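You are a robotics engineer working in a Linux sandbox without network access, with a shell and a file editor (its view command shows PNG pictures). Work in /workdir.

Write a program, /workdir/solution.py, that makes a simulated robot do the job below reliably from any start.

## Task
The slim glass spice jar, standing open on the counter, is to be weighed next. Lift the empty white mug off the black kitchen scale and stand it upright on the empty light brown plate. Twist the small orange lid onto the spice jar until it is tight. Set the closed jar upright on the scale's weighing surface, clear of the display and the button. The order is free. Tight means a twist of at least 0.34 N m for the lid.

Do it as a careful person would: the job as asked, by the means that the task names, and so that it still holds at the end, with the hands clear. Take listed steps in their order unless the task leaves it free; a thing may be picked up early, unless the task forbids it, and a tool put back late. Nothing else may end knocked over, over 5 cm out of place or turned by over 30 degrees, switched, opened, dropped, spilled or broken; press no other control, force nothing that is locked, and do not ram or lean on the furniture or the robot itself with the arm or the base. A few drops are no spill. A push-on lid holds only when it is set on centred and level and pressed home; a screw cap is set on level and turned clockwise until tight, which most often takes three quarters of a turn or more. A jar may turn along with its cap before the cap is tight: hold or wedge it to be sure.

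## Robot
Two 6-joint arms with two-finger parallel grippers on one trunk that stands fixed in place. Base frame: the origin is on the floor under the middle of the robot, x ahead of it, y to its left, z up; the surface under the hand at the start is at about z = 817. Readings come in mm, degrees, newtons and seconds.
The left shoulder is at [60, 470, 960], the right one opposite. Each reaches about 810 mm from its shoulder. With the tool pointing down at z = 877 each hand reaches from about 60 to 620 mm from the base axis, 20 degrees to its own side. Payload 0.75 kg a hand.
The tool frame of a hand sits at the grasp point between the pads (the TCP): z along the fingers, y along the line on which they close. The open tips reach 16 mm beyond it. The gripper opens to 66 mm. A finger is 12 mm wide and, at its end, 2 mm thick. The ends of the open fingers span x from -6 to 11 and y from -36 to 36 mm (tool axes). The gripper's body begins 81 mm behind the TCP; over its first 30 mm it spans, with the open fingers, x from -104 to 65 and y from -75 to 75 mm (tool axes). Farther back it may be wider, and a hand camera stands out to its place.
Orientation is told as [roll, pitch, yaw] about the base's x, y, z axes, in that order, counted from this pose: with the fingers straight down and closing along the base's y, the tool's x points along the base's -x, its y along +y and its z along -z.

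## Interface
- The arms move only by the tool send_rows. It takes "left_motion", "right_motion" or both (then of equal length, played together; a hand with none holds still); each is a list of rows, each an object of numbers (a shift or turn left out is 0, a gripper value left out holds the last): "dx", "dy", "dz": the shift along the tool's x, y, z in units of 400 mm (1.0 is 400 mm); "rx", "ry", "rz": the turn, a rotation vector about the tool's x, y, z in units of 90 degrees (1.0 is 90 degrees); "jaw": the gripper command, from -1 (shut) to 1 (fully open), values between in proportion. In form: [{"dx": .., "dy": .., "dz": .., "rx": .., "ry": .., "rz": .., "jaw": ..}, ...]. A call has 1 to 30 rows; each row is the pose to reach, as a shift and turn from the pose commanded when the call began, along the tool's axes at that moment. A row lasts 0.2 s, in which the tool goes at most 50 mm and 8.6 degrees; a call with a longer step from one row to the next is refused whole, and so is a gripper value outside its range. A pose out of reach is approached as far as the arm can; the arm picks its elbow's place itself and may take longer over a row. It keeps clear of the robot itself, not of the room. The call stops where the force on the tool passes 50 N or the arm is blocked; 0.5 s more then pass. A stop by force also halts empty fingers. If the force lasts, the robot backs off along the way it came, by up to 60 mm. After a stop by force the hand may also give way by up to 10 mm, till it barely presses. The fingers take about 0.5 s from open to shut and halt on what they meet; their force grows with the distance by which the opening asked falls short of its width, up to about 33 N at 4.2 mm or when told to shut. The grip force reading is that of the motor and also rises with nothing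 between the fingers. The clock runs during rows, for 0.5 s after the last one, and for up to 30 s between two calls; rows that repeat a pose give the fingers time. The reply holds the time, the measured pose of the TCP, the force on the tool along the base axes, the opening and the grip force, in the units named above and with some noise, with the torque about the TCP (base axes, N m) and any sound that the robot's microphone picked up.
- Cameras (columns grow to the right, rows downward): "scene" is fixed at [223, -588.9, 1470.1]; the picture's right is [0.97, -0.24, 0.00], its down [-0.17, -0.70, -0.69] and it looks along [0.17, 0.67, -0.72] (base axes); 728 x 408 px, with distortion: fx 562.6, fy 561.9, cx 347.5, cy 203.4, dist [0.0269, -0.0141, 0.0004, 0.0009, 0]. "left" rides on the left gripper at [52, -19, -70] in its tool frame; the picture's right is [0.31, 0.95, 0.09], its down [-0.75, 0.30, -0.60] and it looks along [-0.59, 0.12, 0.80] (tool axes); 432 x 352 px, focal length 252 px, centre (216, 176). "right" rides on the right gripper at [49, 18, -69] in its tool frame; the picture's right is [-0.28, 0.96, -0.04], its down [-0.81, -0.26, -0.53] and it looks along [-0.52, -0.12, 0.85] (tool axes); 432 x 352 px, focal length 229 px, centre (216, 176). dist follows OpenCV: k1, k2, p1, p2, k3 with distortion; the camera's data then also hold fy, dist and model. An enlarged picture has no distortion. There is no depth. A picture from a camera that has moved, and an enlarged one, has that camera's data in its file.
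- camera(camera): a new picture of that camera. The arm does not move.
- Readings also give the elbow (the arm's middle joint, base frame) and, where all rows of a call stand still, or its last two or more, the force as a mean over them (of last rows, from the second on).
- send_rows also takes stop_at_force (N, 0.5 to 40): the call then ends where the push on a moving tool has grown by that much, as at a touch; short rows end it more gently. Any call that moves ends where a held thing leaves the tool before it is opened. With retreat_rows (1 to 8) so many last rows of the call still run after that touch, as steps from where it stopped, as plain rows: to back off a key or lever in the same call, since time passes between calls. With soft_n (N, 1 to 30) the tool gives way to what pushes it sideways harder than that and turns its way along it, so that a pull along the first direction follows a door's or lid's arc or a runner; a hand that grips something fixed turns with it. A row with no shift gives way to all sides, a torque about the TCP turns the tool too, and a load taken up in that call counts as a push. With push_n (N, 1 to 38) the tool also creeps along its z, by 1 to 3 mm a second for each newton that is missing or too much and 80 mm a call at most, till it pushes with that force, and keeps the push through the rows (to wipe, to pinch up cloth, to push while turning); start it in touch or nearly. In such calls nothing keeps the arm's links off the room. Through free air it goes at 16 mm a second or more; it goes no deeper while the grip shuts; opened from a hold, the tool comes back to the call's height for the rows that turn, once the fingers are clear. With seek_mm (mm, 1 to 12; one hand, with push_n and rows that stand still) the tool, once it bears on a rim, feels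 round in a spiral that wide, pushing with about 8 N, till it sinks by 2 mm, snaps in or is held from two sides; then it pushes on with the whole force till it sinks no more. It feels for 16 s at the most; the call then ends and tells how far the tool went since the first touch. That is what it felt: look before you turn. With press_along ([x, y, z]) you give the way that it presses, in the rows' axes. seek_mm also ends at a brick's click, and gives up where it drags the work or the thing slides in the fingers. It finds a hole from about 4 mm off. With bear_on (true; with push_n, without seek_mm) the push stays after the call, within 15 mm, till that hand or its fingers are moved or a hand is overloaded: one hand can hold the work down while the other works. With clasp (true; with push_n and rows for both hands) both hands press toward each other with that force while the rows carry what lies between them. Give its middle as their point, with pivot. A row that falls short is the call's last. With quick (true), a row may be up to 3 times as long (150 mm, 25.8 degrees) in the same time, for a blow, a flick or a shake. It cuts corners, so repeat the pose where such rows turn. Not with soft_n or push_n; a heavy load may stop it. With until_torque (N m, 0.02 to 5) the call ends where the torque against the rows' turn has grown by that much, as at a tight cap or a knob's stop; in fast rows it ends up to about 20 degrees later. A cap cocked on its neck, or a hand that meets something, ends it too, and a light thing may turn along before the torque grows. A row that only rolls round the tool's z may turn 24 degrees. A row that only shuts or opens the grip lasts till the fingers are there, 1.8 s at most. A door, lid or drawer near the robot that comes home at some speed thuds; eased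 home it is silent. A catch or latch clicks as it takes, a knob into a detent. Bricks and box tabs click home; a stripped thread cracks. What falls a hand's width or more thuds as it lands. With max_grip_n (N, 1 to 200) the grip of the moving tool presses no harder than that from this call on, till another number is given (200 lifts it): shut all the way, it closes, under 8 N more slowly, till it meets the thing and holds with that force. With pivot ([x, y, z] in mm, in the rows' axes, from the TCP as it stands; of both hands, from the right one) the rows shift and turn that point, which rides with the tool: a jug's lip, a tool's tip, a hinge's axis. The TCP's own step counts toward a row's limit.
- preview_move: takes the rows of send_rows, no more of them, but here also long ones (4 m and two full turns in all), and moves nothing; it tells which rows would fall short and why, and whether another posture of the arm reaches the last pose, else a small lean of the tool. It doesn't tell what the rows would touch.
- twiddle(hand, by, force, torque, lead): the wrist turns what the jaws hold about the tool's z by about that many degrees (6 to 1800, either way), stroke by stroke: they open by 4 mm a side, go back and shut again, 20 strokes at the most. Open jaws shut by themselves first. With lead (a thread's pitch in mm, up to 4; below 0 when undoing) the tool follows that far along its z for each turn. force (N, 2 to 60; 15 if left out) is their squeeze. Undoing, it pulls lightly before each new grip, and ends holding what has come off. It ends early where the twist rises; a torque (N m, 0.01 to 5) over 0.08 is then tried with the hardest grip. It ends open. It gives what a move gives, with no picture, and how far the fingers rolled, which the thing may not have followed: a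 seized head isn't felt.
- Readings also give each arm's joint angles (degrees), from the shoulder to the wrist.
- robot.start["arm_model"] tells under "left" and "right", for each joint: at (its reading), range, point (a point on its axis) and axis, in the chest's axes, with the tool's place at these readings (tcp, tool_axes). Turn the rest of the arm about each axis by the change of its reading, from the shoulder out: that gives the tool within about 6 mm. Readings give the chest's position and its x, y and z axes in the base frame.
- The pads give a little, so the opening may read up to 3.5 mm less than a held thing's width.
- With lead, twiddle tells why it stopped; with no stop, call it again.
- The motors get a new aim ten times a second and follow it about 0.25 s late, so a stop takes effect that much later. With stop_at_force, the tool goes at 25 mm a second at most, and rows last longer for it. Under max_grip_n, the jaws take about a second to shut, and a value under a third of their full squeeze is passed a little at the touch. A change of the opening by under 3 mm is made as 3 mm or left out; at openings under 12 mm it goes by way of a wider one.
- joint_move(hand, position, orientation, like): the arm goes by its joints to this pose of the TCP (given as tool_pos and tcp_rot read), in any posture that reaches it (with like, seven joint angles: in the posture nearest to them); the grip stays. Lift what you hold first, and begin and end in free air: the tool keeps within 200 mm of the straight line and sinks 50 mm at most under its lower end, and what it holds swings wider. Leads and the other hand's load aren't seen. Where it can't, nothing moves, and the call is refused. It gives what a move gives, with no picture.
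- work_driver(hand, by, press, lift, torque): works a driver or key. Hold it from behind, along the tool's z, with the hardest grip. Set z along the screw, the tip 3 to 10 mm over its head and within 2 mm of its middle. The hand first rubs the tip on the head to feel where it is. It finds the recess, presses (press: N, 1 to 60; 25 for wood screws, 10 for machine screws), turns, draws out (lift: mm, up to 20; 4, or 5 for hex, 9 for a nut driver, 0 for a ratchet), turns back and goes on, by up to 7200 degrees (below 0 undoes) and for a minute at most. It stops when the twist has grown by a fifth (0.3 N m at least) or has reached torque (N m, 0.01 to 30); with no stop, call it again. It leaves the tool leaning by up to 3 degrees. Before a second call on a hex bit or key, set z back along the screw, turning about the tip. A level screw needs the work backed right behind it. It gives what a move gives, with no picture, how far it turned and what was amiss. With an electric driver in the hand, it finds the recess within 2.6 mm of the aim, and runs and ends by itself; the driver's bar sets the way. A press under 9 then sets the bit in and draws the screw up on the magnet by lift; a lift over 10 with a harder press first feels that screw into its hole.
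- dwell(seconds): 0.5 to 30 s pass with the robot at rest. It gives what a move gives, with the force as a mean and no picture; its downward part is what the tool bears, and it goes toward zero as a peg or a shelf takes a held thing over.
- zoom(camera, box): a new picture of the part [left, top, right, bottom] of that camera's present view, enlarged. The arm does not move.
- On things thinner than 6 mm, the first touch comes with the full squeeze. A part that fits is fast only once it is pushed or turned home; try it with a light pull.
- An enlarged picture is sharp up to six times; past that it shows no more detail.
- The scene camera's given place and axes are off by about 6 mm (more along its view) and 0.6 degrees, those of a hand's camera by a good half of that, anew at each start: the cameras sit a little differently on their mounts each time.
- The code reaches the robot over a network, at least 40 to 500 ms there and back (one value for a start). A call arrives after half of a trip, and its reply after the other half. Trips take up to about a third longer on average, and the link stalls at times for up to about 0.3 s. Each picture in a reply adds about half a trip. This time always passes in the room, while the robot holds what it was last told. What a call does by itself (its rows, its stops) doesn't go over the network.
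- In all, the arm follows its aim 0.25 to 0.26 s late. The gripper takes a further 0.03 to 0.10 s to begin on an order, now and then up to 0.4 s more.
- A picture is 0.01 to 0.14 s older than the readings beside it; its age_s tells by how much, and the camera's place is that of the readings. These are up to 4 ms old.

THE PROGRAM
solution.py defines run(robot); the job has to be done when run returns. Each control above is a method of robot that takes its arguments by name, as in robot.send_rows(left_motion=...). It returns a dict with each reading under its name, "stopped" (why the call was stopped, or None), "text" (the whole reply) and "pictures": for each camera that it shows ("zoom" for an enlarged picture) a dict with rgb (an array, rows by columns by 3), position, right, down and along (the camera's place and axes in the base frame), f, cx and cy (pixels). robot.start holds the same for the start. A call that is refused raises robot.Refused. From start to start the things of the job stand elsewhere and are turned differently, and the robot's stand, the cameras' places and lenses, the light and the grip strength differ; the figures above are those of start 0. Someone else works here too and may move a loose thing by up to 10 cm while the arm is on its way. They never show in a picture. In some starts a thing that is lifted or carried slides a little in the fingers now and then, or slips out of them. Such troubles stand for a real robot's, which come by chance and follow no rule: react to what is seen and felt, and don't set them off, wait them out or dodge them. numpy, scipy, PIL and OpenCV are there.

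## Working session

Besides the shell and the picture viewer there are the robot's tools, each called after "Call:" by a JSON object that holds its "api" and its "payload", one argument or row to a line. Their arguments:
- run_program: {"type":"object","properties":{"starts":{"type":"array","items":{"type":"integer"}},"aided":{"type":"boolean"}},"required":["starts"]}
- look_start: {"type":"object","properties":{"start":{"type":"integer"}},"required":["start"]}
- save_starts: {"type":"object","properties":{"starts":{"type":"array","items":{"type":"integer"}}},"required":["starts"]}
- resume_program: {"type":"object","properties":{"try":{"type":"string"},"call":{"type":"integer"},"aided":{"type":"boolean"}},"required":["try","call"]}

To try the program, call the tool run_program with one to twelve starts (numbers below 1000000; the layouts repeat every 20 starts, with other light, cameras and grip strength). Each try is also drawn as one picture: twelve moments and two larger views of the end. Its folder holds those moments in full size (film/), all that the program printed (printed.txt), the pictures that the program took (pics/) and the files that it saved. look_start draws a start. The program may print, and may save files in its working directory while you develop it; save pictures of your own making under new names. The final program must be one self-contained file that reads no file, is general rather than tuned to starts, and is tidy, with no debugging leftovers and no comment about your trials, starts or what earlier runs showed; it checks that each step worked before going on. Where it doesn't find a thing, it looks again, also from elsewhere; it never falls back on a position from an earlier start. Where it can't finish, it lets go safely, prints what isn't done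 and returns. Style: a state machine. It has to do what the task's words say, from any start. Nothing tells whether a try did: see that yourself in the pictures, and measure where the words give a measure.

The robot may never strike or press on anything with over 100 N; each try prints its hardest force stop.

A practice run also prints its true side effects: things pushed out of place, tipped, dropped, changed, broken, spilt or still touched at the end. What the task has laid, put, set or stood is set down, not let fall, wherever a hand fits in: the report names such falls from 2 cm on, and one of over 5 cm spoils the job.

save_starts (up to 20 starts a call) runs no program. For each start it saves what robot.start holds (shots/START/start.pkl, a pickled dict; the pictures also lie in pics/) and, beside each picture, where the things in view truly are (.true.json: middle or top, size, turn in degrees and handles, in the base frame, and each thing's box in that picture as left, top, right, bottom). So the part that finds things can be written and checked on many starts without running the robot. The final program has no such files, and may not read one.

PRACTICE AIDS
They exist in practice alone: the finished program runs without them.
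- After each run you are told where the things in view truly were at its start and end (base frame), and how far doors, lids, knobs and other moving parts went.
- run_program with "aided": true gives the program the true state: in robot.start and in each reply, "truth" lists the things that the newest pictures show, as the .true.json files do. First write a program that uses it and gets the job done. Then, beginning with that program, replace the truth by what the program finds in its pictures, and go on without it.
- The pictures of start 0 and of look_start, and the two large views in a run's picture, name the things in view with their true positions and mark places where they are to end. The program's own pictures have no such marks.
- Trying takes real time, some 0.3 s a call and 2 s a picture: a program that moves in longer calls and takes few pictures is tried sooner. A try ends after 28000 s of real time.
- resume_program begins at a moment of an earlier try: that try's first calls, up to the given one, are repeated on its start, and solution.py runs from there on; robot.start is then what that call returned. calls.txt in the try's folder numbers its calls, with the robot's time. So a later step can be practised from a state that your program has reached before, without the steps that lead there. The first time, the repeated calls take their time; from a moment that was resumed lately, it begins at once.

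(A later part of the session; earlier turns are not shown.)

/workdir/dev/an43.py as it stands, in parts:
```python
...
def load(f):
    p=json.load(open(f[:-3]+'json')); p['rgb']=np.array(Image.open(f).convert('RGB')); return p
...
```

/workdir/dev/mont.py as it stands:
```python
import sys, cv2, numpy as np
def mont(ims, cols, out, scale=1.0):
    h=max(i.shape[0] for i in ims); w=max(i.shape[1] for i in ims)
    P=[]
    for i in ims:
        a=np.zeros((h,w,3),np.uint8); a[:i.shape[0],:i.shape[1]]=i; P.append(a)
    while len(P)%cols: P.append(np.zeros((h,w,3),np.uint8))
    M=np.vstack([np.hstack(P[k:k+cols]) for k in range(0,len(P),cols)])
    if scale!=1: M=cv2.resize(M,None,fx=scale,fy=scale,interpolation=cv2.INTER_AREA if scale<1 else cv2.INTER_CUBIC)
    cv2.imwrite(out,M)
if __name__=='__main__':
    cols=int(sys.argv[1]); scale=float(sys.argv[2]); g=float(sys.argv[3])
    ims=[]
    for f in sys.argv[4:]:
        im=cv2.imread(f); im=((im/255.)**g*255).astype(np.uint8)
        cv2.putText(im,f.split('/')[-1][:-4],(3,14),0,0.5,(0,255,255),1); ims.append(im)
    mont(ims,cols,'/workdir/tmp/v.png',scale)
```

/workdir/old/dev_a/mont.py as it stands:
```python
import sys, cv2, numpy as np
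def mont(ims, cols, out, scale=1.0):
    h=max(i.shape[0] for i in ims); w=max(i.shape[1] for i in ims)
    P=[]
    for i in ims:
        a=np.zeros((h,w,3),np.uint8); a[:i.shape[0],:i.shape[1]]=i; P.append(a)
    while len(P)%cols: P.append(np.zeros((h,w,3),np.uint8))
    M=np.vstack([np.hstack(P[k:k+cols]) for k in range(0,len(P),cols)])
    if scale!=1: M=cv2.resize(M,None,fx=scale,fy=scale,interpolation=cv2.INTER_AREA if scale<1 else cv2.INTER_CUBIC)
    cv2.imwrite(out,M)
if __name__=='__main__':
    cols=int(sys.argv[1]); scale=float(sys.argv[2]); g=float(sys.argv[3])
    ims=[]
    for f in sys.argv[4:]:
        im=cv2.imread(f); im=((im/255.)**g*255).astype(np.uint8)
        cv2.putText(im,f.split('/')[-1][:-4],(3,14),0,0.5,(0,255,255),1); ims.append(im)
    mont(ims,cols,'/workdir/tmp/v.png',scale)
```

Call:
{"api": "run_program", "payload": {
  "starts": [130,131,132,133,134,135,136,137,138,139]
}}

```text
start 130: the program ran to its end; ended at 307 s after 223 calls; force stops 0; side effects: none; picture: runs/032_start130/film.png
truly, at the start (base frame, mm): enamel mug middle [450.0, 85.0, 878.0], turned 87.0 degrees; plate top [408.0, 315.0, 829.0], turned -149.0 degrees; spice jar middle [342.0, -67.0, 870.0], turned -127.0 degrees; kitchen scale pan top [450.0, 70.0, 838.0], turned -93.0 degrees; kitchen scale tare button middle [343.0, 20.0, 839.0], slid to -0.0 (shut 0.0, open 2.0); lid middle [521.0, -152.0, 829.0], turned 55.0 degrees; kitchen scale middle [432.0, 71.0, 829.0], turned -93.0 degrees; plate middle [408.0, 315.0, 832.0], turned -149.0 degrees; enamel mug middle [639.0, -156.0, 860.0], turned 154.0 degrees; teaspoon middle [600.0, 39.0, 827.0], turned 117.0 degrees; enamel mug middle [653.0, -280.0, 860.0], turned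 -136.0 degrees; toaster browning dial middle [716.0, -20.0, 858.0], turned to 100.0 degrees (shut 0.0, open 250.0); utensil drawer middle [538.0, -94.0, 636.0], slid to 0.0 (shut 0.0, open 380.0); toaster cancel button middle [715.0, 40.0, 858.0], slid to -0.0 (shut 0.0, open 2.0)
truly, at the end (base frame, mm): enamel mug middle [411.0, 321.0, 869.0], turned 83.0 degrees; plate top [410.0, 314.0, 829.0], turned -150.0 degrees; spice jar middle [453.0, 68.0, 888.0], turned -129.0 degrees; kitchen scale pan top [450.0, 70.0, 838.0], turned -93.0 degrees; plate middle [410.0, 314.0, 832.0], turned -150.0 degrees; dish brush middle [396.0, -605.0, 840.0], turned 98.0 degrees; lid middle [453.0, 68.0, 933.0], turned 160.0 degrees; kitchen scale middle [432.0, 71.0, 829.0], turned -93.0 degrees; kitchen scale tare button middle [343.0, 20.0, 839.0], slid to -0.0 (shut 0.0, open 2.0); measuring jug middle [595.0, 556.0, 893.0], turned -134.0 degrees; enamel mug middle [653.0, -280.0, 860.0], turned -136.0 degrees
truly, parts that move: kitchen scale tare button slides from 0 (shut) to 2 (open) mm: -0 at the start, -0 to -0 on the way, -0 at the end; toaster browning dial turns from 0 (shut) to 250 (open) degrees: 100 at the start, 100 to 100 on the way, 100 at the end; utensil drawer slides from 0 (shut) to 380 (open) mm: 0 at the start, 0 to 0 on the way, 0 at the end; toaster cancel button slides from 0 (shut) to 2 (open) mm: -0 at the start, -0 to -0 on the way, -0 at the end; kettle switch turns from 0 (shut) to 14 (open) degrees: 0 at the start, 0 to 0 on the way, 0 at the end; timer dial turns from 0 (shut) to 355 (open) degrees: 0 at the start, 0 to 0 on the way, 0 at the end; toaster lever slides from 0 (shut) to 76 (open) mm: -0 at the start, -0 to -0 on the way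, -0 at the end
The lid is tight: it bore 0.80 N m after 280 degrees.
The job is done.

start 131: the program ran to its end; ended at 260 s after 211 calls; force stops 0; side effects: none; picture: runs/032_start131/film.png
truly, at the start (base frame, mm): enamel mug middle [475.0, -1.0, 886.0], turned 88.0 degrees; plate top [524.0, 223.0, 837.0], turned 93.0 degrees; spice jar middle [365.0, -150.0, 878.0], turned 104.0 degrees; kitchen scale tare button middle [369.0, -68.0, 847.0], slid to -0.0 (shut 0.0, open 2.0); kitchen scale middle [456.0, -16.0, 837.0], turned -92.0 degrees; lid middle [552.0, -210.0, 837.0], turned 62.0 degrees; slice of bread middle [715.0, 696.0, 844.0]; side plate middle [712.0, 693.0, 838.0], turned -92.0 degrees
truly, at the end (base frame, mm): enamel mug middle [533.0, 236.0, 877.0], turned 88.0 degrees; plate top [524.0, 223.0, 837.0], turned 93.0 degrees; spice jar middle [478.0, -20.0, 896.0], turned 100.0 degrees; kitchen scale pan top [474.0, -16.0, 846.0], turned -92.0 degrees; dish brush middle [381.0, -622.0, 848.0], turned 100.0 degrees; plate middle [524.0, 223.0, 840.0], turned 93.0 degrees; kitchen scale tare button middle [369.0, -68.0, 847.0], slid to -0.0 (shut 0.0, open 2.0); lid middle [478.0, -20.0, 941.0], turned 164.0 degrees; kitchen scale middle [456.0, -16.0, 837.0], turned -92.0 degrees
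truly, parts that move: kitchen scale tare button slides from 0 (shut) to 2 (open) mm: -0 at the start, -0 to -0 on the way, -0 at the end; toaster browning dial turns from 0 (shut) to 250 (open) degrees: 100 at the start, 100 to 100 on the way, 100 at the end; toaster cancel button slides from 0 (shut) to 2 (open) mm: -0 at the start, -0 to -0 on the way, -0 at the end; utensil drawer slides from 0 (shut) to 380 (open) mm: 0 at the start, 0 to 0 on the way, 0 at the end; toaster lever slides from 0 (shut) to 76 (open) mm: -0 at the start, -0 to -0 on the way, -0 at the end; kettle switch turns from 0 (shut) to 14 (open) degrees: 0 at the start, 0 to 0 on the way, 0 at the end; timer dial turns from 0 (shut) to 355 (open) degrees: 0 at the start, 0 to 0 on the way, 0 at the end; kettle lid turns from 0 (shut) to 82 (open) degrees: -0 at the start, -0 to -0 on the way, -0 at the end
The lid is tight: it bore 0.62 N m after 277 degrees.
The job is done.

start 132: the program ran to its end; ended at 276 s after 211 calls; force stops 0; side effects: none; picture: runs/032_start132/film.png
truly, at the start (base frame, mm): enamel mug middle [419.0, 74.0, 874.0], turned 98.0 degrees; plate top [359.0, 332.0, 825.0], turned -132.0 degrees; spice jar middle [405.0, -68.0, 866.0], turned -30.0 degrees; plate middle [359.0, 332.0, 828.0], turned -132.0 degrees; kitchen scale middle [404.0, 56.0, 825.0], turned -82.0 degrees; kitchen scale tare button middle [326.0, -10.0, 836.0], slid to -0.0 (shut 0.0, open 2.0); teaspoon middle [583.0, -2.0, 824.0], turned 106.0 degrees; lid middle [520.0, -89.0, 825.0], turned 152.0 degrees; toaster cancel button middle [702.0, 54.0, 854.0], slid to -0.0 (shut 0.0, open 2.0); measuring jug middle [553.0, 569.0, 889.0], turned -18.0 degrees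; timer dial middle [744.0, 366.0, 864.0], turned to 0.0 degrees (shut 0.0, open 355.0); toaster browning dial middle [706.0, -6.0, 854.0], turned to 100.0 degrees (shut 0.0, open 250.0); enamel mug middle [635.0, -145.0, 856.0], turned 157.0 degrees
truly, at the end (base frame, mm): enamel mug middle [354.0, 344.0, 865.0], turned 102.0 degrees; spice jar middle [423.0, 56.0, 884.0], turned -30.0 degrees; kitchen scale pan top [422.0, 59.0, 834.0], turned -82.0 degrees; plate middle [361.0, 332.0, 828.0], turned -132.0 degrees; lid middle [423.0, 56.0, 929.0], turned -4.0 degrees; dish brush middle [410.0, -619.0, 836.0], turned 91.0 degrees; kitchen scale middle [404.0, 56.0, 825.0], turned -82.0 degrees; kitchen scale tare button middle [326.0, -10.0, 836.0], slid to -0.0 (shut 0.0, open 2.0); measuring jug middle [553.0, 569.0, 889.0], turned -18.0 degrees
truly, parts that move: kitchen scale tare button slides from 0 (shut) to 2 (open) mm: -0 at the start, -0 to -0 on the way, -0 at the end; toaster cancel button slides from 0 (shut) to 2 (open) mm: -0 at the start, -0 to -0 on the way, -0 at the end; timer dial turns from 0 (shut) to 355 (open) degrees: 0 at the start, 0 to 0 on the way, 0 at the end; toaster browning dial turns from 0 (shut) to 250 (open) degrees: 100 at the start, 100 to 100 on the way, 100 at the end; kettle switch turns from 0 (shut) to 14 (open) degrees: 0 at the start, 0 to 0 on the way, 0 at the end; utensil drawer slides from 0 (shut) to 380 (open) mm: 0 at the start, 0 to 0 on the way, 0 at the end; toaster lever slides from 0 (shut) to 76 (open) mm: -0 at the start, -0 to -0 on the way, -0 at the end
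The lid is tight: it bore 0.86 N m after 276 degrees.
The job is done.

start 133: the program ran to its end; ended at 288 s after 215 calls; force stops 0; side effects: none; picture: runs/032_start133/film.png
truly, at the start (base frame, mm): enamel mug middle [466.0, 47.0, 888.0], turned 75.0 degrees; plate top [500.0, 259.0, 839.0], turned 79.0 degrees; spice jar middle [364.0, -116.0, 880.0], turned -159.0 degrees; kitchen scale tare button middle [347.0, 7.0, 849.0], slid to -0.0 (shut 0.0, open 2.0); lid middle [452.0, -133.0, 839.0], turned 92.0 degrees; kitchen scale middle [445.0, 37.0, 839.0], turned -105.0 degrees; plate middle [500.0, 259.0, 842.0], turned 79.0 degrees; enamel mug middle [629.0, -224.0, 870.0], turned 149.0 degrees; teaspoon middle [613.0, -76.0, 837.0], turned 108.0 degrees; enamel mug middle [631.0, -349.0, 870.0], turned -141.0 degrees
truly, at the end (base frame, mm): enamel mug middle [501.0, 273.0, 879.0], turned 79.0 degrees; spice jar middle [465.0, 29.0, 898.0], turned -169.0 degrees; kitchen scale pan top [462.0, 32.0, 848.0], turned -105.0 degrees; plate middle [500.0, 259.0, 842.0], turned 79.0 degrees; dish brush middle [353.0, -654.0, 850.0], turned 102.0 degrees; lid middle [465.0, 29.0, 942.0], turned -127.0 degrees; kitchen scale tare button middle [347.0, 7.0, 849.0], slid to -0.0 (shut 0.0, open 2.0); kitchen scale middle [445.0, 37.0, 839.0], turned -105.0 degrees; measuring jug middle [588.0, 533.0, 902.0], turned -59.0 degrees; enamel mug middle [631.0, -349.0, 870.0], turned -141.0 degrees; enamel mug middle [629.0, -224.0, 870.0], turned 149.0 degrees
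truly, parts that move: kitchen scale tare button slides from 0 (shut) to 2 (open) mm: -0 at the start, -0 to -0 on the way, -0 at the end; toaster browning dial turns from 0 (shut) to 250 (open) degrees: 100 at the start, 100 to 100 on the way, 100 at the end; toaster cancel button slides from 0 (shut) to 2 (open) mm: -0 at the start, -0 to -0 on the way, -0 at the end; utensil drawer slides from 0 (shut) to 380 (open) mm: 0 at the start, 0 to 0 on the way, 0 at the end; toaster lever slides from 0 (shut) to 76 (open) mm: -0 at the start, -0 to -0 on the way, -0 at the end; kettle switch turns from 0 (shut) to 14 (open) degrees: 0 at the start, 0 to 0 on the way, 0 at the end; timer dial turns from 0 (shut) to 355 (open) degrees: 0 at the start, 0 to 0 on the way, 0 at the end; middle galley drawer slides from 0 (shut) to 380 (open) mm: 0 at the start, 0 to 0 on the way, 0 at the end
The lid is tight: it bore 0.65 N m after 290 degrees.
The job is done.

start 134: the program ran to its end; ended at 604 s after 447 calls; force stops 0; side effects: none; picture: runs/032_start134/film.png
truly, at the start (base frame, mm): enamel mug middle [408.0, -35.0, 887.0], turned 85.0 degrees; plate top [366.0, 180.0, 838.0], turned 79.0 degrees; spice jar middle [278.0, -186.0, 879.0], turned -40.0 degrees; kitchen scale pan top [407.0, -50.0, 847.0], turned -95.0 degrees; kitchen scale middle [389.0, -49.0, 838.0], turned -95.0 degrees; plate middle [366.0, 180.0, 841.0], turned 79.0 degrees; kitchen scale tare button middle [298.0, -95.0, 849.0], slid to -0.0 (shut 0.0, open 2.0); teaspoon middle [548.0, -79.0, 837.0], turned 79.0 degrees; lid middle [444.0, -256.0, 838.0], turned 55.0 degrees; enamel mug middle [576.0, -413.0, 869.0], turned -142.0 degrees; enamel mug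 middle [577.0, -288.0, 869.0], turned 148.0 degrees; toaster cancel button middle [675.0, -102.0, 867.0], slid to -0.0 (shut 0.0, open 2.0); dish brush middle [296.0, -680.0, 849.0], turned 104.0 degrees; toaster browning dial middle [669.0, -162.0, 867.0], turned to 100.0 degrees (shut 0.0, open 250.0); timer dial middle [718.0, 238.0, 877.0], turned to 0.0 degrees (shut 0.0, open 355.0)
truly, at the end (base frame, mm): enamel mug middle [373.0, 188.0, 878.0], turned 76.0 degrees; spice jar middle [277.0, -177.0, 879.0], turned -41.0 degrees; kitchen scale pan top [407.0, -50.0, 847.0], turned -95.0 degrees; lid middle [277.0, -177.0, 924.0], turned 161.0 degrees; plate middle [369.0, 178.0, 841.0], turned 79.0 degrees; kitchen scale tare button middle [298.0, -95.0, 849.0], slid to -0.0 (shut 0.0, open 2.0); enamel mug middle [577.0, -288.0, 869.0], turned 148.0 degrees; enamel mug middle [576.0, -413.0, 869.0], turned -142.0 degrees; kitchen scale middle [389.0, -49.0, 838.0], turned -95.0 degrees; measuring jug middle [592.0, 435.0, 902.0], turned -124.0 degrees
truly, parts that move: kitchen scale tare button slides from 0 (shut) to 2 (open) mm: -0 at the start, -0 to -0 on the way, -0 at the end; toaster cancel button slides from 0 (shut) to 2 (open) mm: -0 at the start, -0 to -0 on the way, -0 at the end; toaster browning dial turns from 0 (shut) to 250 (open) degrees: 100 at the start, 100 to 100 on the way, 100 at the end; timer dial turns from 0 (shut) to 355 (open) degrees: 0 at the start, 0 to 0 on the way, 0 at the end; toaster lever slides from 0 (shut) to 76 (open) mm: -0 at the start, -0 to -0 on the way, -0 at the end; kettle switch turns from 0 (shut) to 14 (open) degrees: 0 at the start, 0 to 0 on the way, 0 at the end; utensil drawer slides from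 0 (shut) to 380 (open) mm: 0 at the start, 0 to 0 on the way, 0 at the end; right hob knob turns from 0 (shut) to 175 (open) degrees: 0 at the start, 0 to 0 on the way, 0 at the end
The lid is tight: it bore 0.67 N m after 276 degrees.
place_jar: nothing bears the jar
inspect: the jar is nowhere to be seen
inspect: the jar is nowhere to be seen
inspect: the jar is nowhere to be seen
inspect: the jar is nowhere to be seen
inspect: the jar is nowhere to be seen
inspect: the jar is nowhere to be seen
inspect: the jar is nowhere to be seen
Not done: set the jar on the scale

start 135: the program ran to its end; ended at 270 s after 199 calls; force stops 0; side effects: none; picture: runs/032_start135/film.png
truly, at the start (base frame, mm): enamel mug middle [478.0, -5.0, 887.0], turned 90.0 degrees; plate top [527.0, 235.0, 838.0], turned 13.0 degrees; spice jar middle [349.0, -147.0, 879.0], turned 119.0 degrees; kitchen scale pan top [478.0, -20.0, 847.0], turned -90.0 degrees; lid middle [445.0, -191.0, 838.0], turned 83.0 degrees; kitchen scale tare button middle [374.0, -74.0, 848.0], slid to -0.0 (shut 0.0, open 2.0); kitchen scale middle [460.0, -20.0, 838.0], turned -90.0 degrees; enamel mug middle [639.0, -252.0, 869.0], turned 146.0 degrees; enamel mug middle [634.0, -377.0, 869.0], turned -144.0 degrees; plate middle [527.0, 235.0, 841.0], turned 13.0 degrees; teaspoon middle [651.0, -70.0, 836.0], turned 76.0 degrees; toaster browning dial middle [734.0, -128.0, 867.0], turned to 100.0 degrees (shut 0.0, open 250.0); utensil drawer middle [548.0, -176.0, 645.0], slid to 0.0 (shut 0.0, open 380.0)
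truly, at the end (base frame, mm): enamel mug middle [528.0, 246.0, 878.0], turned 86.0 degrees; spice jar middle [477.0, -22.0, 897.0], turned 119.0 degrees; kitchen scale pan top [478.0, -20.0, 847.0], turned -90.0 degrees; kitchen scale tare button middle [374.0, -74.0, 848.0], slid to -0.0 (shut 0.0, open 2.0); plate middle [527.0, 235.0, 841.0], turned 13.0 degrees; dish brush middle [349.0, -691.0, 849.0], turned 85.0 degrees; lid middle [477.0, -22.0, 942.0], turned 158.0 degrees; enamel mug middle [634.0, -377.0, 869.0], turned -144.0 degrees; kitchen scale middle [460.0, -20.0, 838.0], turned -90.0 degrees; enamel mug middle [639.0, -252.0, 869.0], turned 146.0 degrees
truly, parts that move: kitchen scale tare button slides from 0 (shut) to 2 (open) mm: -0 at the start, -0 to -0 on the way, -0 at the end; toaster browning dial turns from 0 (shut) to 250 (open) degrees: 100 at the start, 100 to 100 on the way, 100 at the end; utensil drawer slides from 0 (shut) to 380 (open) mm: 0 at the start, 0 to 0 on the way, 0 at the end; toaster cancel button slides from 0 (shut) to 2 (open) mm: -0 at the start, -0 to -0 on the way, -0 at the end; toaster lever slides from 0 (shut) to 76 (open) mm: -0 at the start, -0 to -0 on the way, -0 at the end; kettle switch turns from 0 (shut) to 14 (open) degrees: 0 at the start, 0 to 0 on the way, 0 at the end; timer dial turns from 0 (shut) to 355 (open) degrees: 0 at the start, 0 to 0 on the way, 0 at the end
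The lid is tight: it bore 0.88 N m after 280 degrees.
The job is done.

start 136: the program ran to its end; ended at 255 s after 223 calls; force stops 0; side effects: none; picture: runs/032_start136/film.png
truly, at the start (base frame, mm): enamel mug middle [448.0, -2.0, 878.0], turned 85.0 degrees; plate top [422.0, 193.0, 829.0], turned -76.0 degrees; spice jar middle [347.0, -152.0, 870.0], turned 86.0 degrees; kitchen scale pan top [447.0, -17.0, 838.0], turned -95.0 degrees; kitchen scale middle [429.0, -16.0, 829.0], turned -95.0 degrees; kitchen scale tare button middle [338.0, -63.0, 839.0], slid to -0.0 (shut 0.0, open 2.0); plate middle [422.0, 193.0, 832.0], turned -76.0 degrees; lid middle [499.0, -267.0, 829.0], turned 64.0 degrees; enamel mug middle [607.0, -289.0, 860.0], turned 146.0 degrees; teaspoon middle [622.0, -124.0, 827.0], turned 92.0 degrees; enamel mug middle [603.0, -414.0, 860.0], turned -144.0 degrees; toaster browning dial middle [702.0, -165.0, 858.0], turned to 100.0 degrees (shut 0.0, open 250.0); toaster cancel button middle [710.0, -106.0, 858.0], slid to -0.0 (shut 0.0, open 2.0)
truly, at the end (base frame, mm): enamel mug middle [432.0, 206.0, 869.0], turned 81.0 degrees; plate top [427.0, 189.0, 829.0], turned -76.0 degrees; spice jar middle [447.0, -17.0, 888.0], turned 86.0 degrees; kitchen scale pan top [447.0, -17.0, 838.0], turned -95.0 degrees; plate middle [427.0, 189.0, 832.0], turned -76.0 degrees; kitchen scale tare button middle [338.0, -63.0, 839.0], slid to -0.0 (shut 0.0, open 2.0); lid middle [447.0, -17.0, 933.0], turned 93.0 degrees; enamel mug middle [603.0, -414.0, 860.0], turned -144.0 degrees; enamel mug middle [607.0, -289.0, 860.0], turned 146.0 degrees; dish brush middle [310.0, -737.0, 840.0],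 turned 88.0 degrees; kitchen scale middle [429.0, -16.0, 829.0], turned -95.0 degrees
truly, parts that move: kitchen scale tare button slides from 0 (shut) to 2 (open) mm: -0 at the start, -0 to -0 on the way, -0 at the end; toaster browning dial turns from 0 (shut) to 250 (open) degrees: 100 at the start, 100 to 100 on the way, 100 at the end; toaster cancel button slides from 0 (shut) to 2 (open) mm: -0 at the start, -0 to -0 on the way, -0 at the end; toaster lever slides from 0 (shut) to 76 (open) mm: -0 at the start, -0 to -0 on the way, -0 at the end; kettle switch turns from 0 (shut) to 14 (open) degrees: 0 at the start, 0 to 0 on the way, 0 at the end; timer dial turns from 0 (shut) to 355 (open) degrees: 0 at the start, 0 to 0 on the way, 0 at the end; utensil drawer slides from 0 (shut) to 380 (open) mm: 0 at the start, 0 to 0 on the way, 0 at the end
The lid is tight: it bore 0.64 N m after 351 degrees.
The job is done.

start 137: the program ran to its end; ended at 242 s after 197 calls; force stops 0; side effects: none; picture: runs/032_start137/film.png
truly, at the start (base frame, mm): enamel mug middle [422.0, 37.0, 881.0], turned 87.0 degrees; plate top [476.0, 295.0, 832.0], turned 97.0 degrees; spice jar middle [393.0, -100.0, 873.0], turned 177.0 degrees; kitchen scale tare button middle [315.0, -28.0, 842.0], slid to -0.0 (shut 0.0, open 2.0); kitchen scale middle [404.0, 23.0, 832.0], turned -93.0 degrees; plate middle [476.0, 295.0, 835.0], turned 97.0 degrees; lid middle [501.0, -141.0, 832.0], turned 148.0 degrees; teaspoon middle [587.0, -61.0, 830.0], turned 96.0 degrees; enamel mug middle [620.0, -196.0, 863.0], turned 156.0 degrees
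truly, at the end (base frame, mm): enamel mug middle [479.0, 307.0, 872.0], turned 86.0 degrees; plate top [479.0, 294.0, 832.0], turned 98.0 degrees; spice jar middle [421.0, 21.0, 891.0], turned 176.0 degrees; kitchen scale pan top [422.0, 22.0, 841.0], turned -93.0 degrees; plate middle [479.0, 294.0, 835.0], turned 98.0 degrees; lid middle [421.0, 21.0, 935.0], turned -48.0 degrees; measuring jug middle [493.0, 558.0, 895.0], turned -119.0 degrees; kitchen scale tare button middle [315.0, -28.0, 842.0], slid to -0.0 (shut 0.0, open 2.0); dish brush middle [389.0, -664.0, 843.0], turned 93.0 degrees; kitchen scale middle [404.0, 23.0, 832.0], turned -93.0 degrees; enamel mug middle [637.0, -320.0, 863.0], turned -134.0 degrees; enamel mug middle [620.0, -196.0, 863.0], turned 156.0 degrees
truly, parts that move: kitchen scale tare button slides from 0 (shut) to 2 (open) mm: -0 at the start, -0 to -0 on the way, -0 at the end; toaster browning dial turns from 0 (shut) to 250 (open) degrees: 100 at the start, 100 to 100 on the way, 100 at the end; toaster cancel button slides from 0 (shut) to 2 (open) mm: -0 at the start, -0 to -0 on the way, -0 at the end; toaster lever slides from 0 (shut) to 76 (open) mm: -0 at the start, -0 to -0 on the way, -0 at the end; kettle switch turns from 0 (shut) to 14 (open) degrees: 0 at the start, 0 to 0 on the way, 0 at the end; utensil drawer slides from 0 (shut) to 380 (open) mm: 0 at the start, 0 to 0 on the way, 0 at the end; kettle lid turns from 0 (shut) to 82 (open) degrees: -0 at the start, -0 to -0 on the way, -0 at the end; timer dial turns from 0 (shut) to 355 (open) degrees: 0 at the start, 0 to 0 on the way, 0 at the end
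The lid is tight: it bore 0.88 N m after 276 degrees.
The job is done.

start 138: the program ran to its end; ended at 311 s after 240 calls; force stops 0; side effects: none; picture: runs/032_start138/film.png
truly, at the start (base frame, mm): enamel mug middle [471.0, 19.0, 873.0], turned 89.0 degrees; plate top [538.0, 250.0, 824.0], turned -9.0 degrees; spice jar middle [428.0, -151.0, 865.0], turned 160.0 degrees; lid middle [486.0, -203.0, 824.0], turned 137.0 degrees; kitchen scale tare button middle [366.0, -50.0, 834.0], slid to -0.0 (shut 0.0, open 2.0); kitchen scale middle [453.0, 4.0, 824.0], turned -91.0 degrees; enamel mug middle [664.0, -241.0, 855.0], turned 147.0 degrees; enamel mug middle [661.0, -367.0, 855.0], turned -143.0 degrees; teaspoon middle [645.0, -102.0, 822.0], turned 135.0 degrees; dish brush middle [388.0, -631.0, 835.0], turned 91.0 degrees; plate middle [538.0, 250.0, 827.0], turned -9.0 degrees
truly, at the end (base frame, mm): enamel mug middle [550.0, 261.0, 864.0], turned 85.0 degrees; plate top [538.0, 250.0, 824.0], turned -9.0 degrees; spice jar middle [472.0, 2.0, 883.0], turned 160.0 degrees; kitchen scale pan top [471.0, 4.0, 833.0], turned -91.0 degrees; dish brush middle [388.0, -631.0, 835.0], turned 91.0 degrees; plate middle [538.0, 250.0, 827.0], turned -9.0 degrees; kitchen scale tare button middle [366.0, -50.0, 834.0], slid to -0.0 (shut 0.0, open 2.0); lid middle [472.0, 2.0, 928.0], turned -123.0 degrees; kitchen scale middle [453.0, 4.0, 824.0], turned -91.0 degrees
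truly, parts that move: kitchen scale tare button slides from 0 (shut) to 2 (open) mm: -0 at the start, -0 to -0 on the way, -0 at the end; toaster browning dial turns from 0 (shut) to 250 (open) degrees: 100 at the start, 100 to 100 on the way, 100 at the end; utensil drawer slides from 0 (shut) to 380 (open) mm: 0 at the start, 0 to 0 on the way, 0 at the end; kettle switch turns from 0 (shut) to 14 (open) degrees: 0 at the start, 0 to 0 on the way, 0 at the end; toaster cancel button slides from 0 (shut) to 2 (open) mm: -0 at the start, -0 to -0 on the way, -0 at the end; toaster lever slides from 0 (shut) to 76 (open) mm: -0 at the start, -0 to -0 on the way, -0 at the end; timer dial turns from 0 (shut) to 355 (open) degrees: 0 at the start, 0 to 0 on the way, 0 at the end; right hob knob turns from 0 (shut) to 175 (open) degrees: 0 at the start, 0 to 0 on the way, 0 at the end
The lid is tight: it bore 0.65 N m after 288 degrees.
The job is done.

start 139: the program ran to its end; ended at 260 s after 222 calls; force stops 0; side effects: none; picture: runs/032_start139/film.png
truly, at the start (base frame, mm): enamel mug middle [484.0, 37.0, 880.0], turned 81.0 degrees; plate top [568.0, 295.0, 830.0], turned -177.0 degrees; spice jar middle [402.0, -110.0, 872.0], turned 75.0 degrees; kitchen scale tare button middle [370.0, -16.0, 841.0], slid to -0.0 (shut 0.0, open 2.0); kitchen scale middle [464.0, 25.0, 831.0], turned -99.0 degrees; lid middle [485.0, -116.0, 831.0], turned 62.0 degrees; plate middle [568.0, 295.0, 833.0], turned -177.0 degrees; enamel mug middle [658.0, -212.0, 862.0], turned 147.0 degrees; teaspoon middle [651.0, -49.0, 829.0], turned 34.0 degrees; enamel mug middle [657.0, -337.0, 862.0], turned -143.0 degrees
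truly, at the end (base frame, mm): enamel mug middle [566.0, 308.0, 870.0], turned 84.0 degrees; plate top [570.0, 294.0, 830.0], turned -177.0 degrees; spice jar middle [484.0, 19.0, 890.0], turned 75.0 degrees; kitchen scale pan top [481.0, 22.0, 840.0], turned -99.0 degrees; dish brush middle [356.0, -605.0, 841.0], turned 90.0 degrees; plate middle [570.0, 294.0, 833.0], turned -177.0 degrees; kitchen scale tare button middle [370.0, -16.0, 841.0], slid to -0.0 (shut 0.0, open 2.0); lid middle [484.0, 19.0, 934.0], turned 168.0 degrees; kitchen scale middle [464.0, 25.0, 831.0], turned -99.0 degrees; enamel mug middle [657.0, -337.0, 862.0], turned -143.0 degrees
truly, parts that move: kitchen scale tare button slides from 0 (shut) to 2 (open) mm: -0 at the start, -0 to -0 on the way, -0 at the end; toaster browning dial turns from 0 (shut) to 250 (open) degrees: 100 at the start, 100 to 100 on the way, 100 at the end; toaster cancel button slides from 0 (shut) to 2 (open) mm: -0 at the start, -0 to -0 on the way, -0 at the end; utensil drawer slides from 0 (shut) to 380 (open) mm: 0 at the start, 0 to 0 on the way, 0 at the end; kettle switch turns from 0 (shut) to 14 (open) degrees: 0 at the start, 0 to 0 on the way, 0 at the end; toaster lever slides from 0 (shut) to 76 (open) mm: -0 at the start, -0 to -0 on the way, -0 at the end; timer dial turns from 0 (shut) to 355 (open) degrees: 0 at the start, 0 to 0 on the way, 0 at the end
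The lid is tight: it bore 0.63 N m after 277 degrees.
The job is done.
```

```bash
cd /workdir/dev; export OMP_NUM_THREADS=1; cp ../solution.py ../tmp/solution_032.py; python3 - <<'E'
import glob,json,os
fs=sorted(glob.glob('/workdir/runs/032_start134/pics/*.png'))
n=lambda f:int(os.path.basename(f)[:3])
k=max(range(1,len(fs)),key=lambda k:n(fs[k])-n(fs[k-1]))
print(*[os.path.basename(f)[:5]+(str([round(x) for x in json.load(open(f[:-3]+'json'))['position']]).replace(' ','') if 'left' in f else '') for f in fs[k-9:k+36]])
open('/workdir/tmp/list.txt','w').write('\n'.join(fs[k:k+40]))
E
```

```text
091_l[116,-89,911] 093_l[161,-122,883] 099_l[198,-148,866] 102_r 104_r 110_r 111_r 129_r 130_r 228_z 230_l[196,-145,896] 232_l[216,-128,896] 234_l[234,-109,898] 236_l[252,-90,897] 238_l[271,-71,897] 240_l[263,-80,926] 243_l[277,-61,927] 245_l[292,-46,927] 247_l[307,-28,928] 249_l[322,-12,927] 250_z 287_s 288_z 289_s 293_r 295_r 297_r 301_l[284,67,1120] 303_l[328,274,1123] 305_l[337,149,1119] 318_s 319_s 323_r 325_r 327_r 331_l[290,68,1120] 333_l[333,272,1121] 335_l[338,147,1120] 347_s 348_s 352_r 354_r 356_r 360_l[288,68,1122] 362_l[329,272,1121]
```

View /workdir/runs/032_start134/film.png

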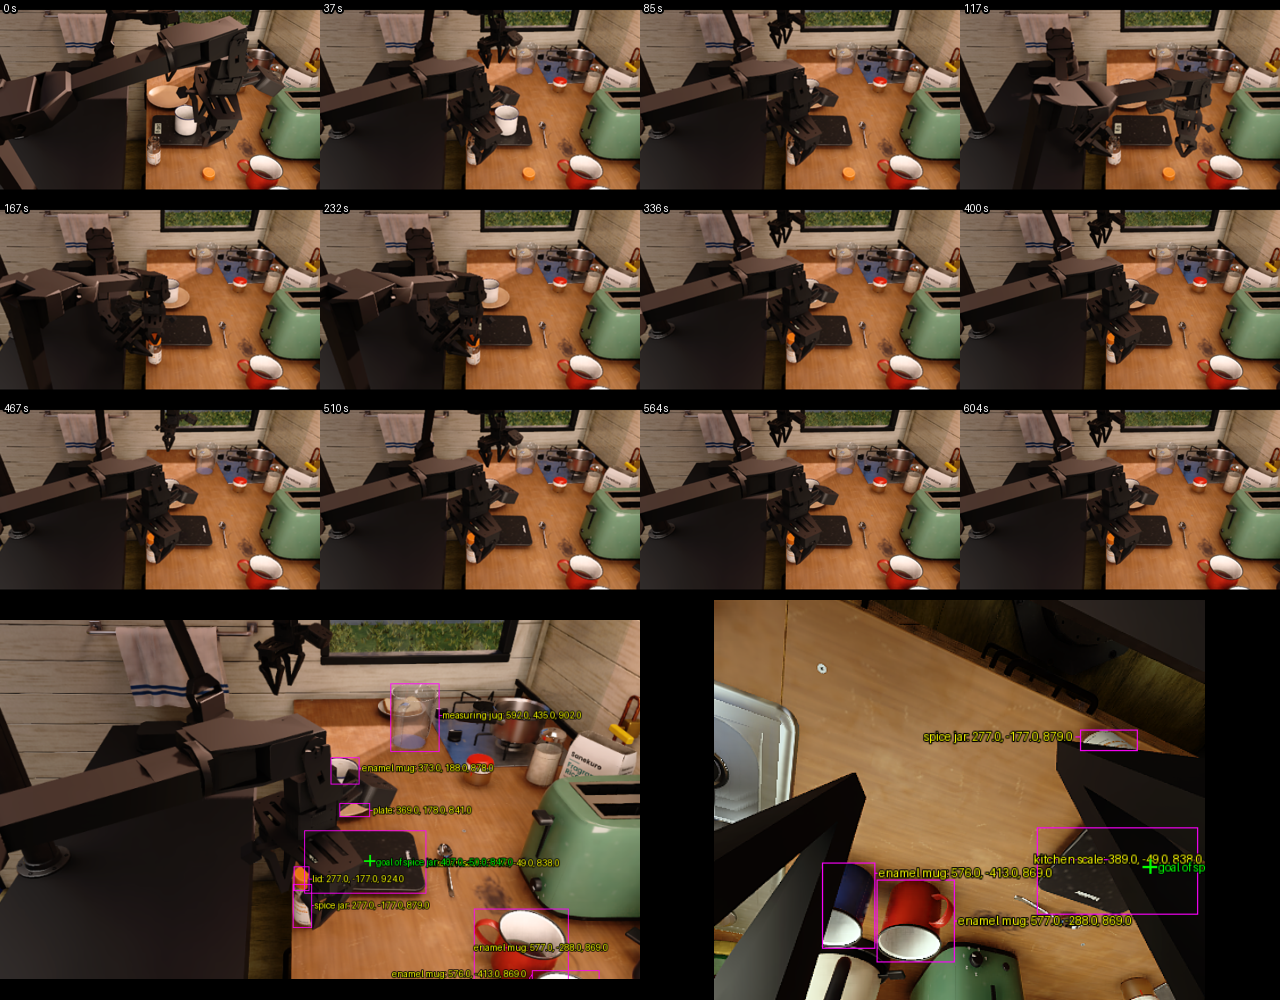

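```bash
cd /workdir; export OMP_NUM_THREADS=1; P=runs/032_start134/pics; python3 dev/mont.py 5 0.8 0.8 $P/236_left.png $P/238_left.png $P/240_left.png $P/249_left.png $P/293_right.png $P/295_right.png $P/297_right.png $P/301_left.png $P/303_left.png $P/305_left.png
```

```text
(no output)
```

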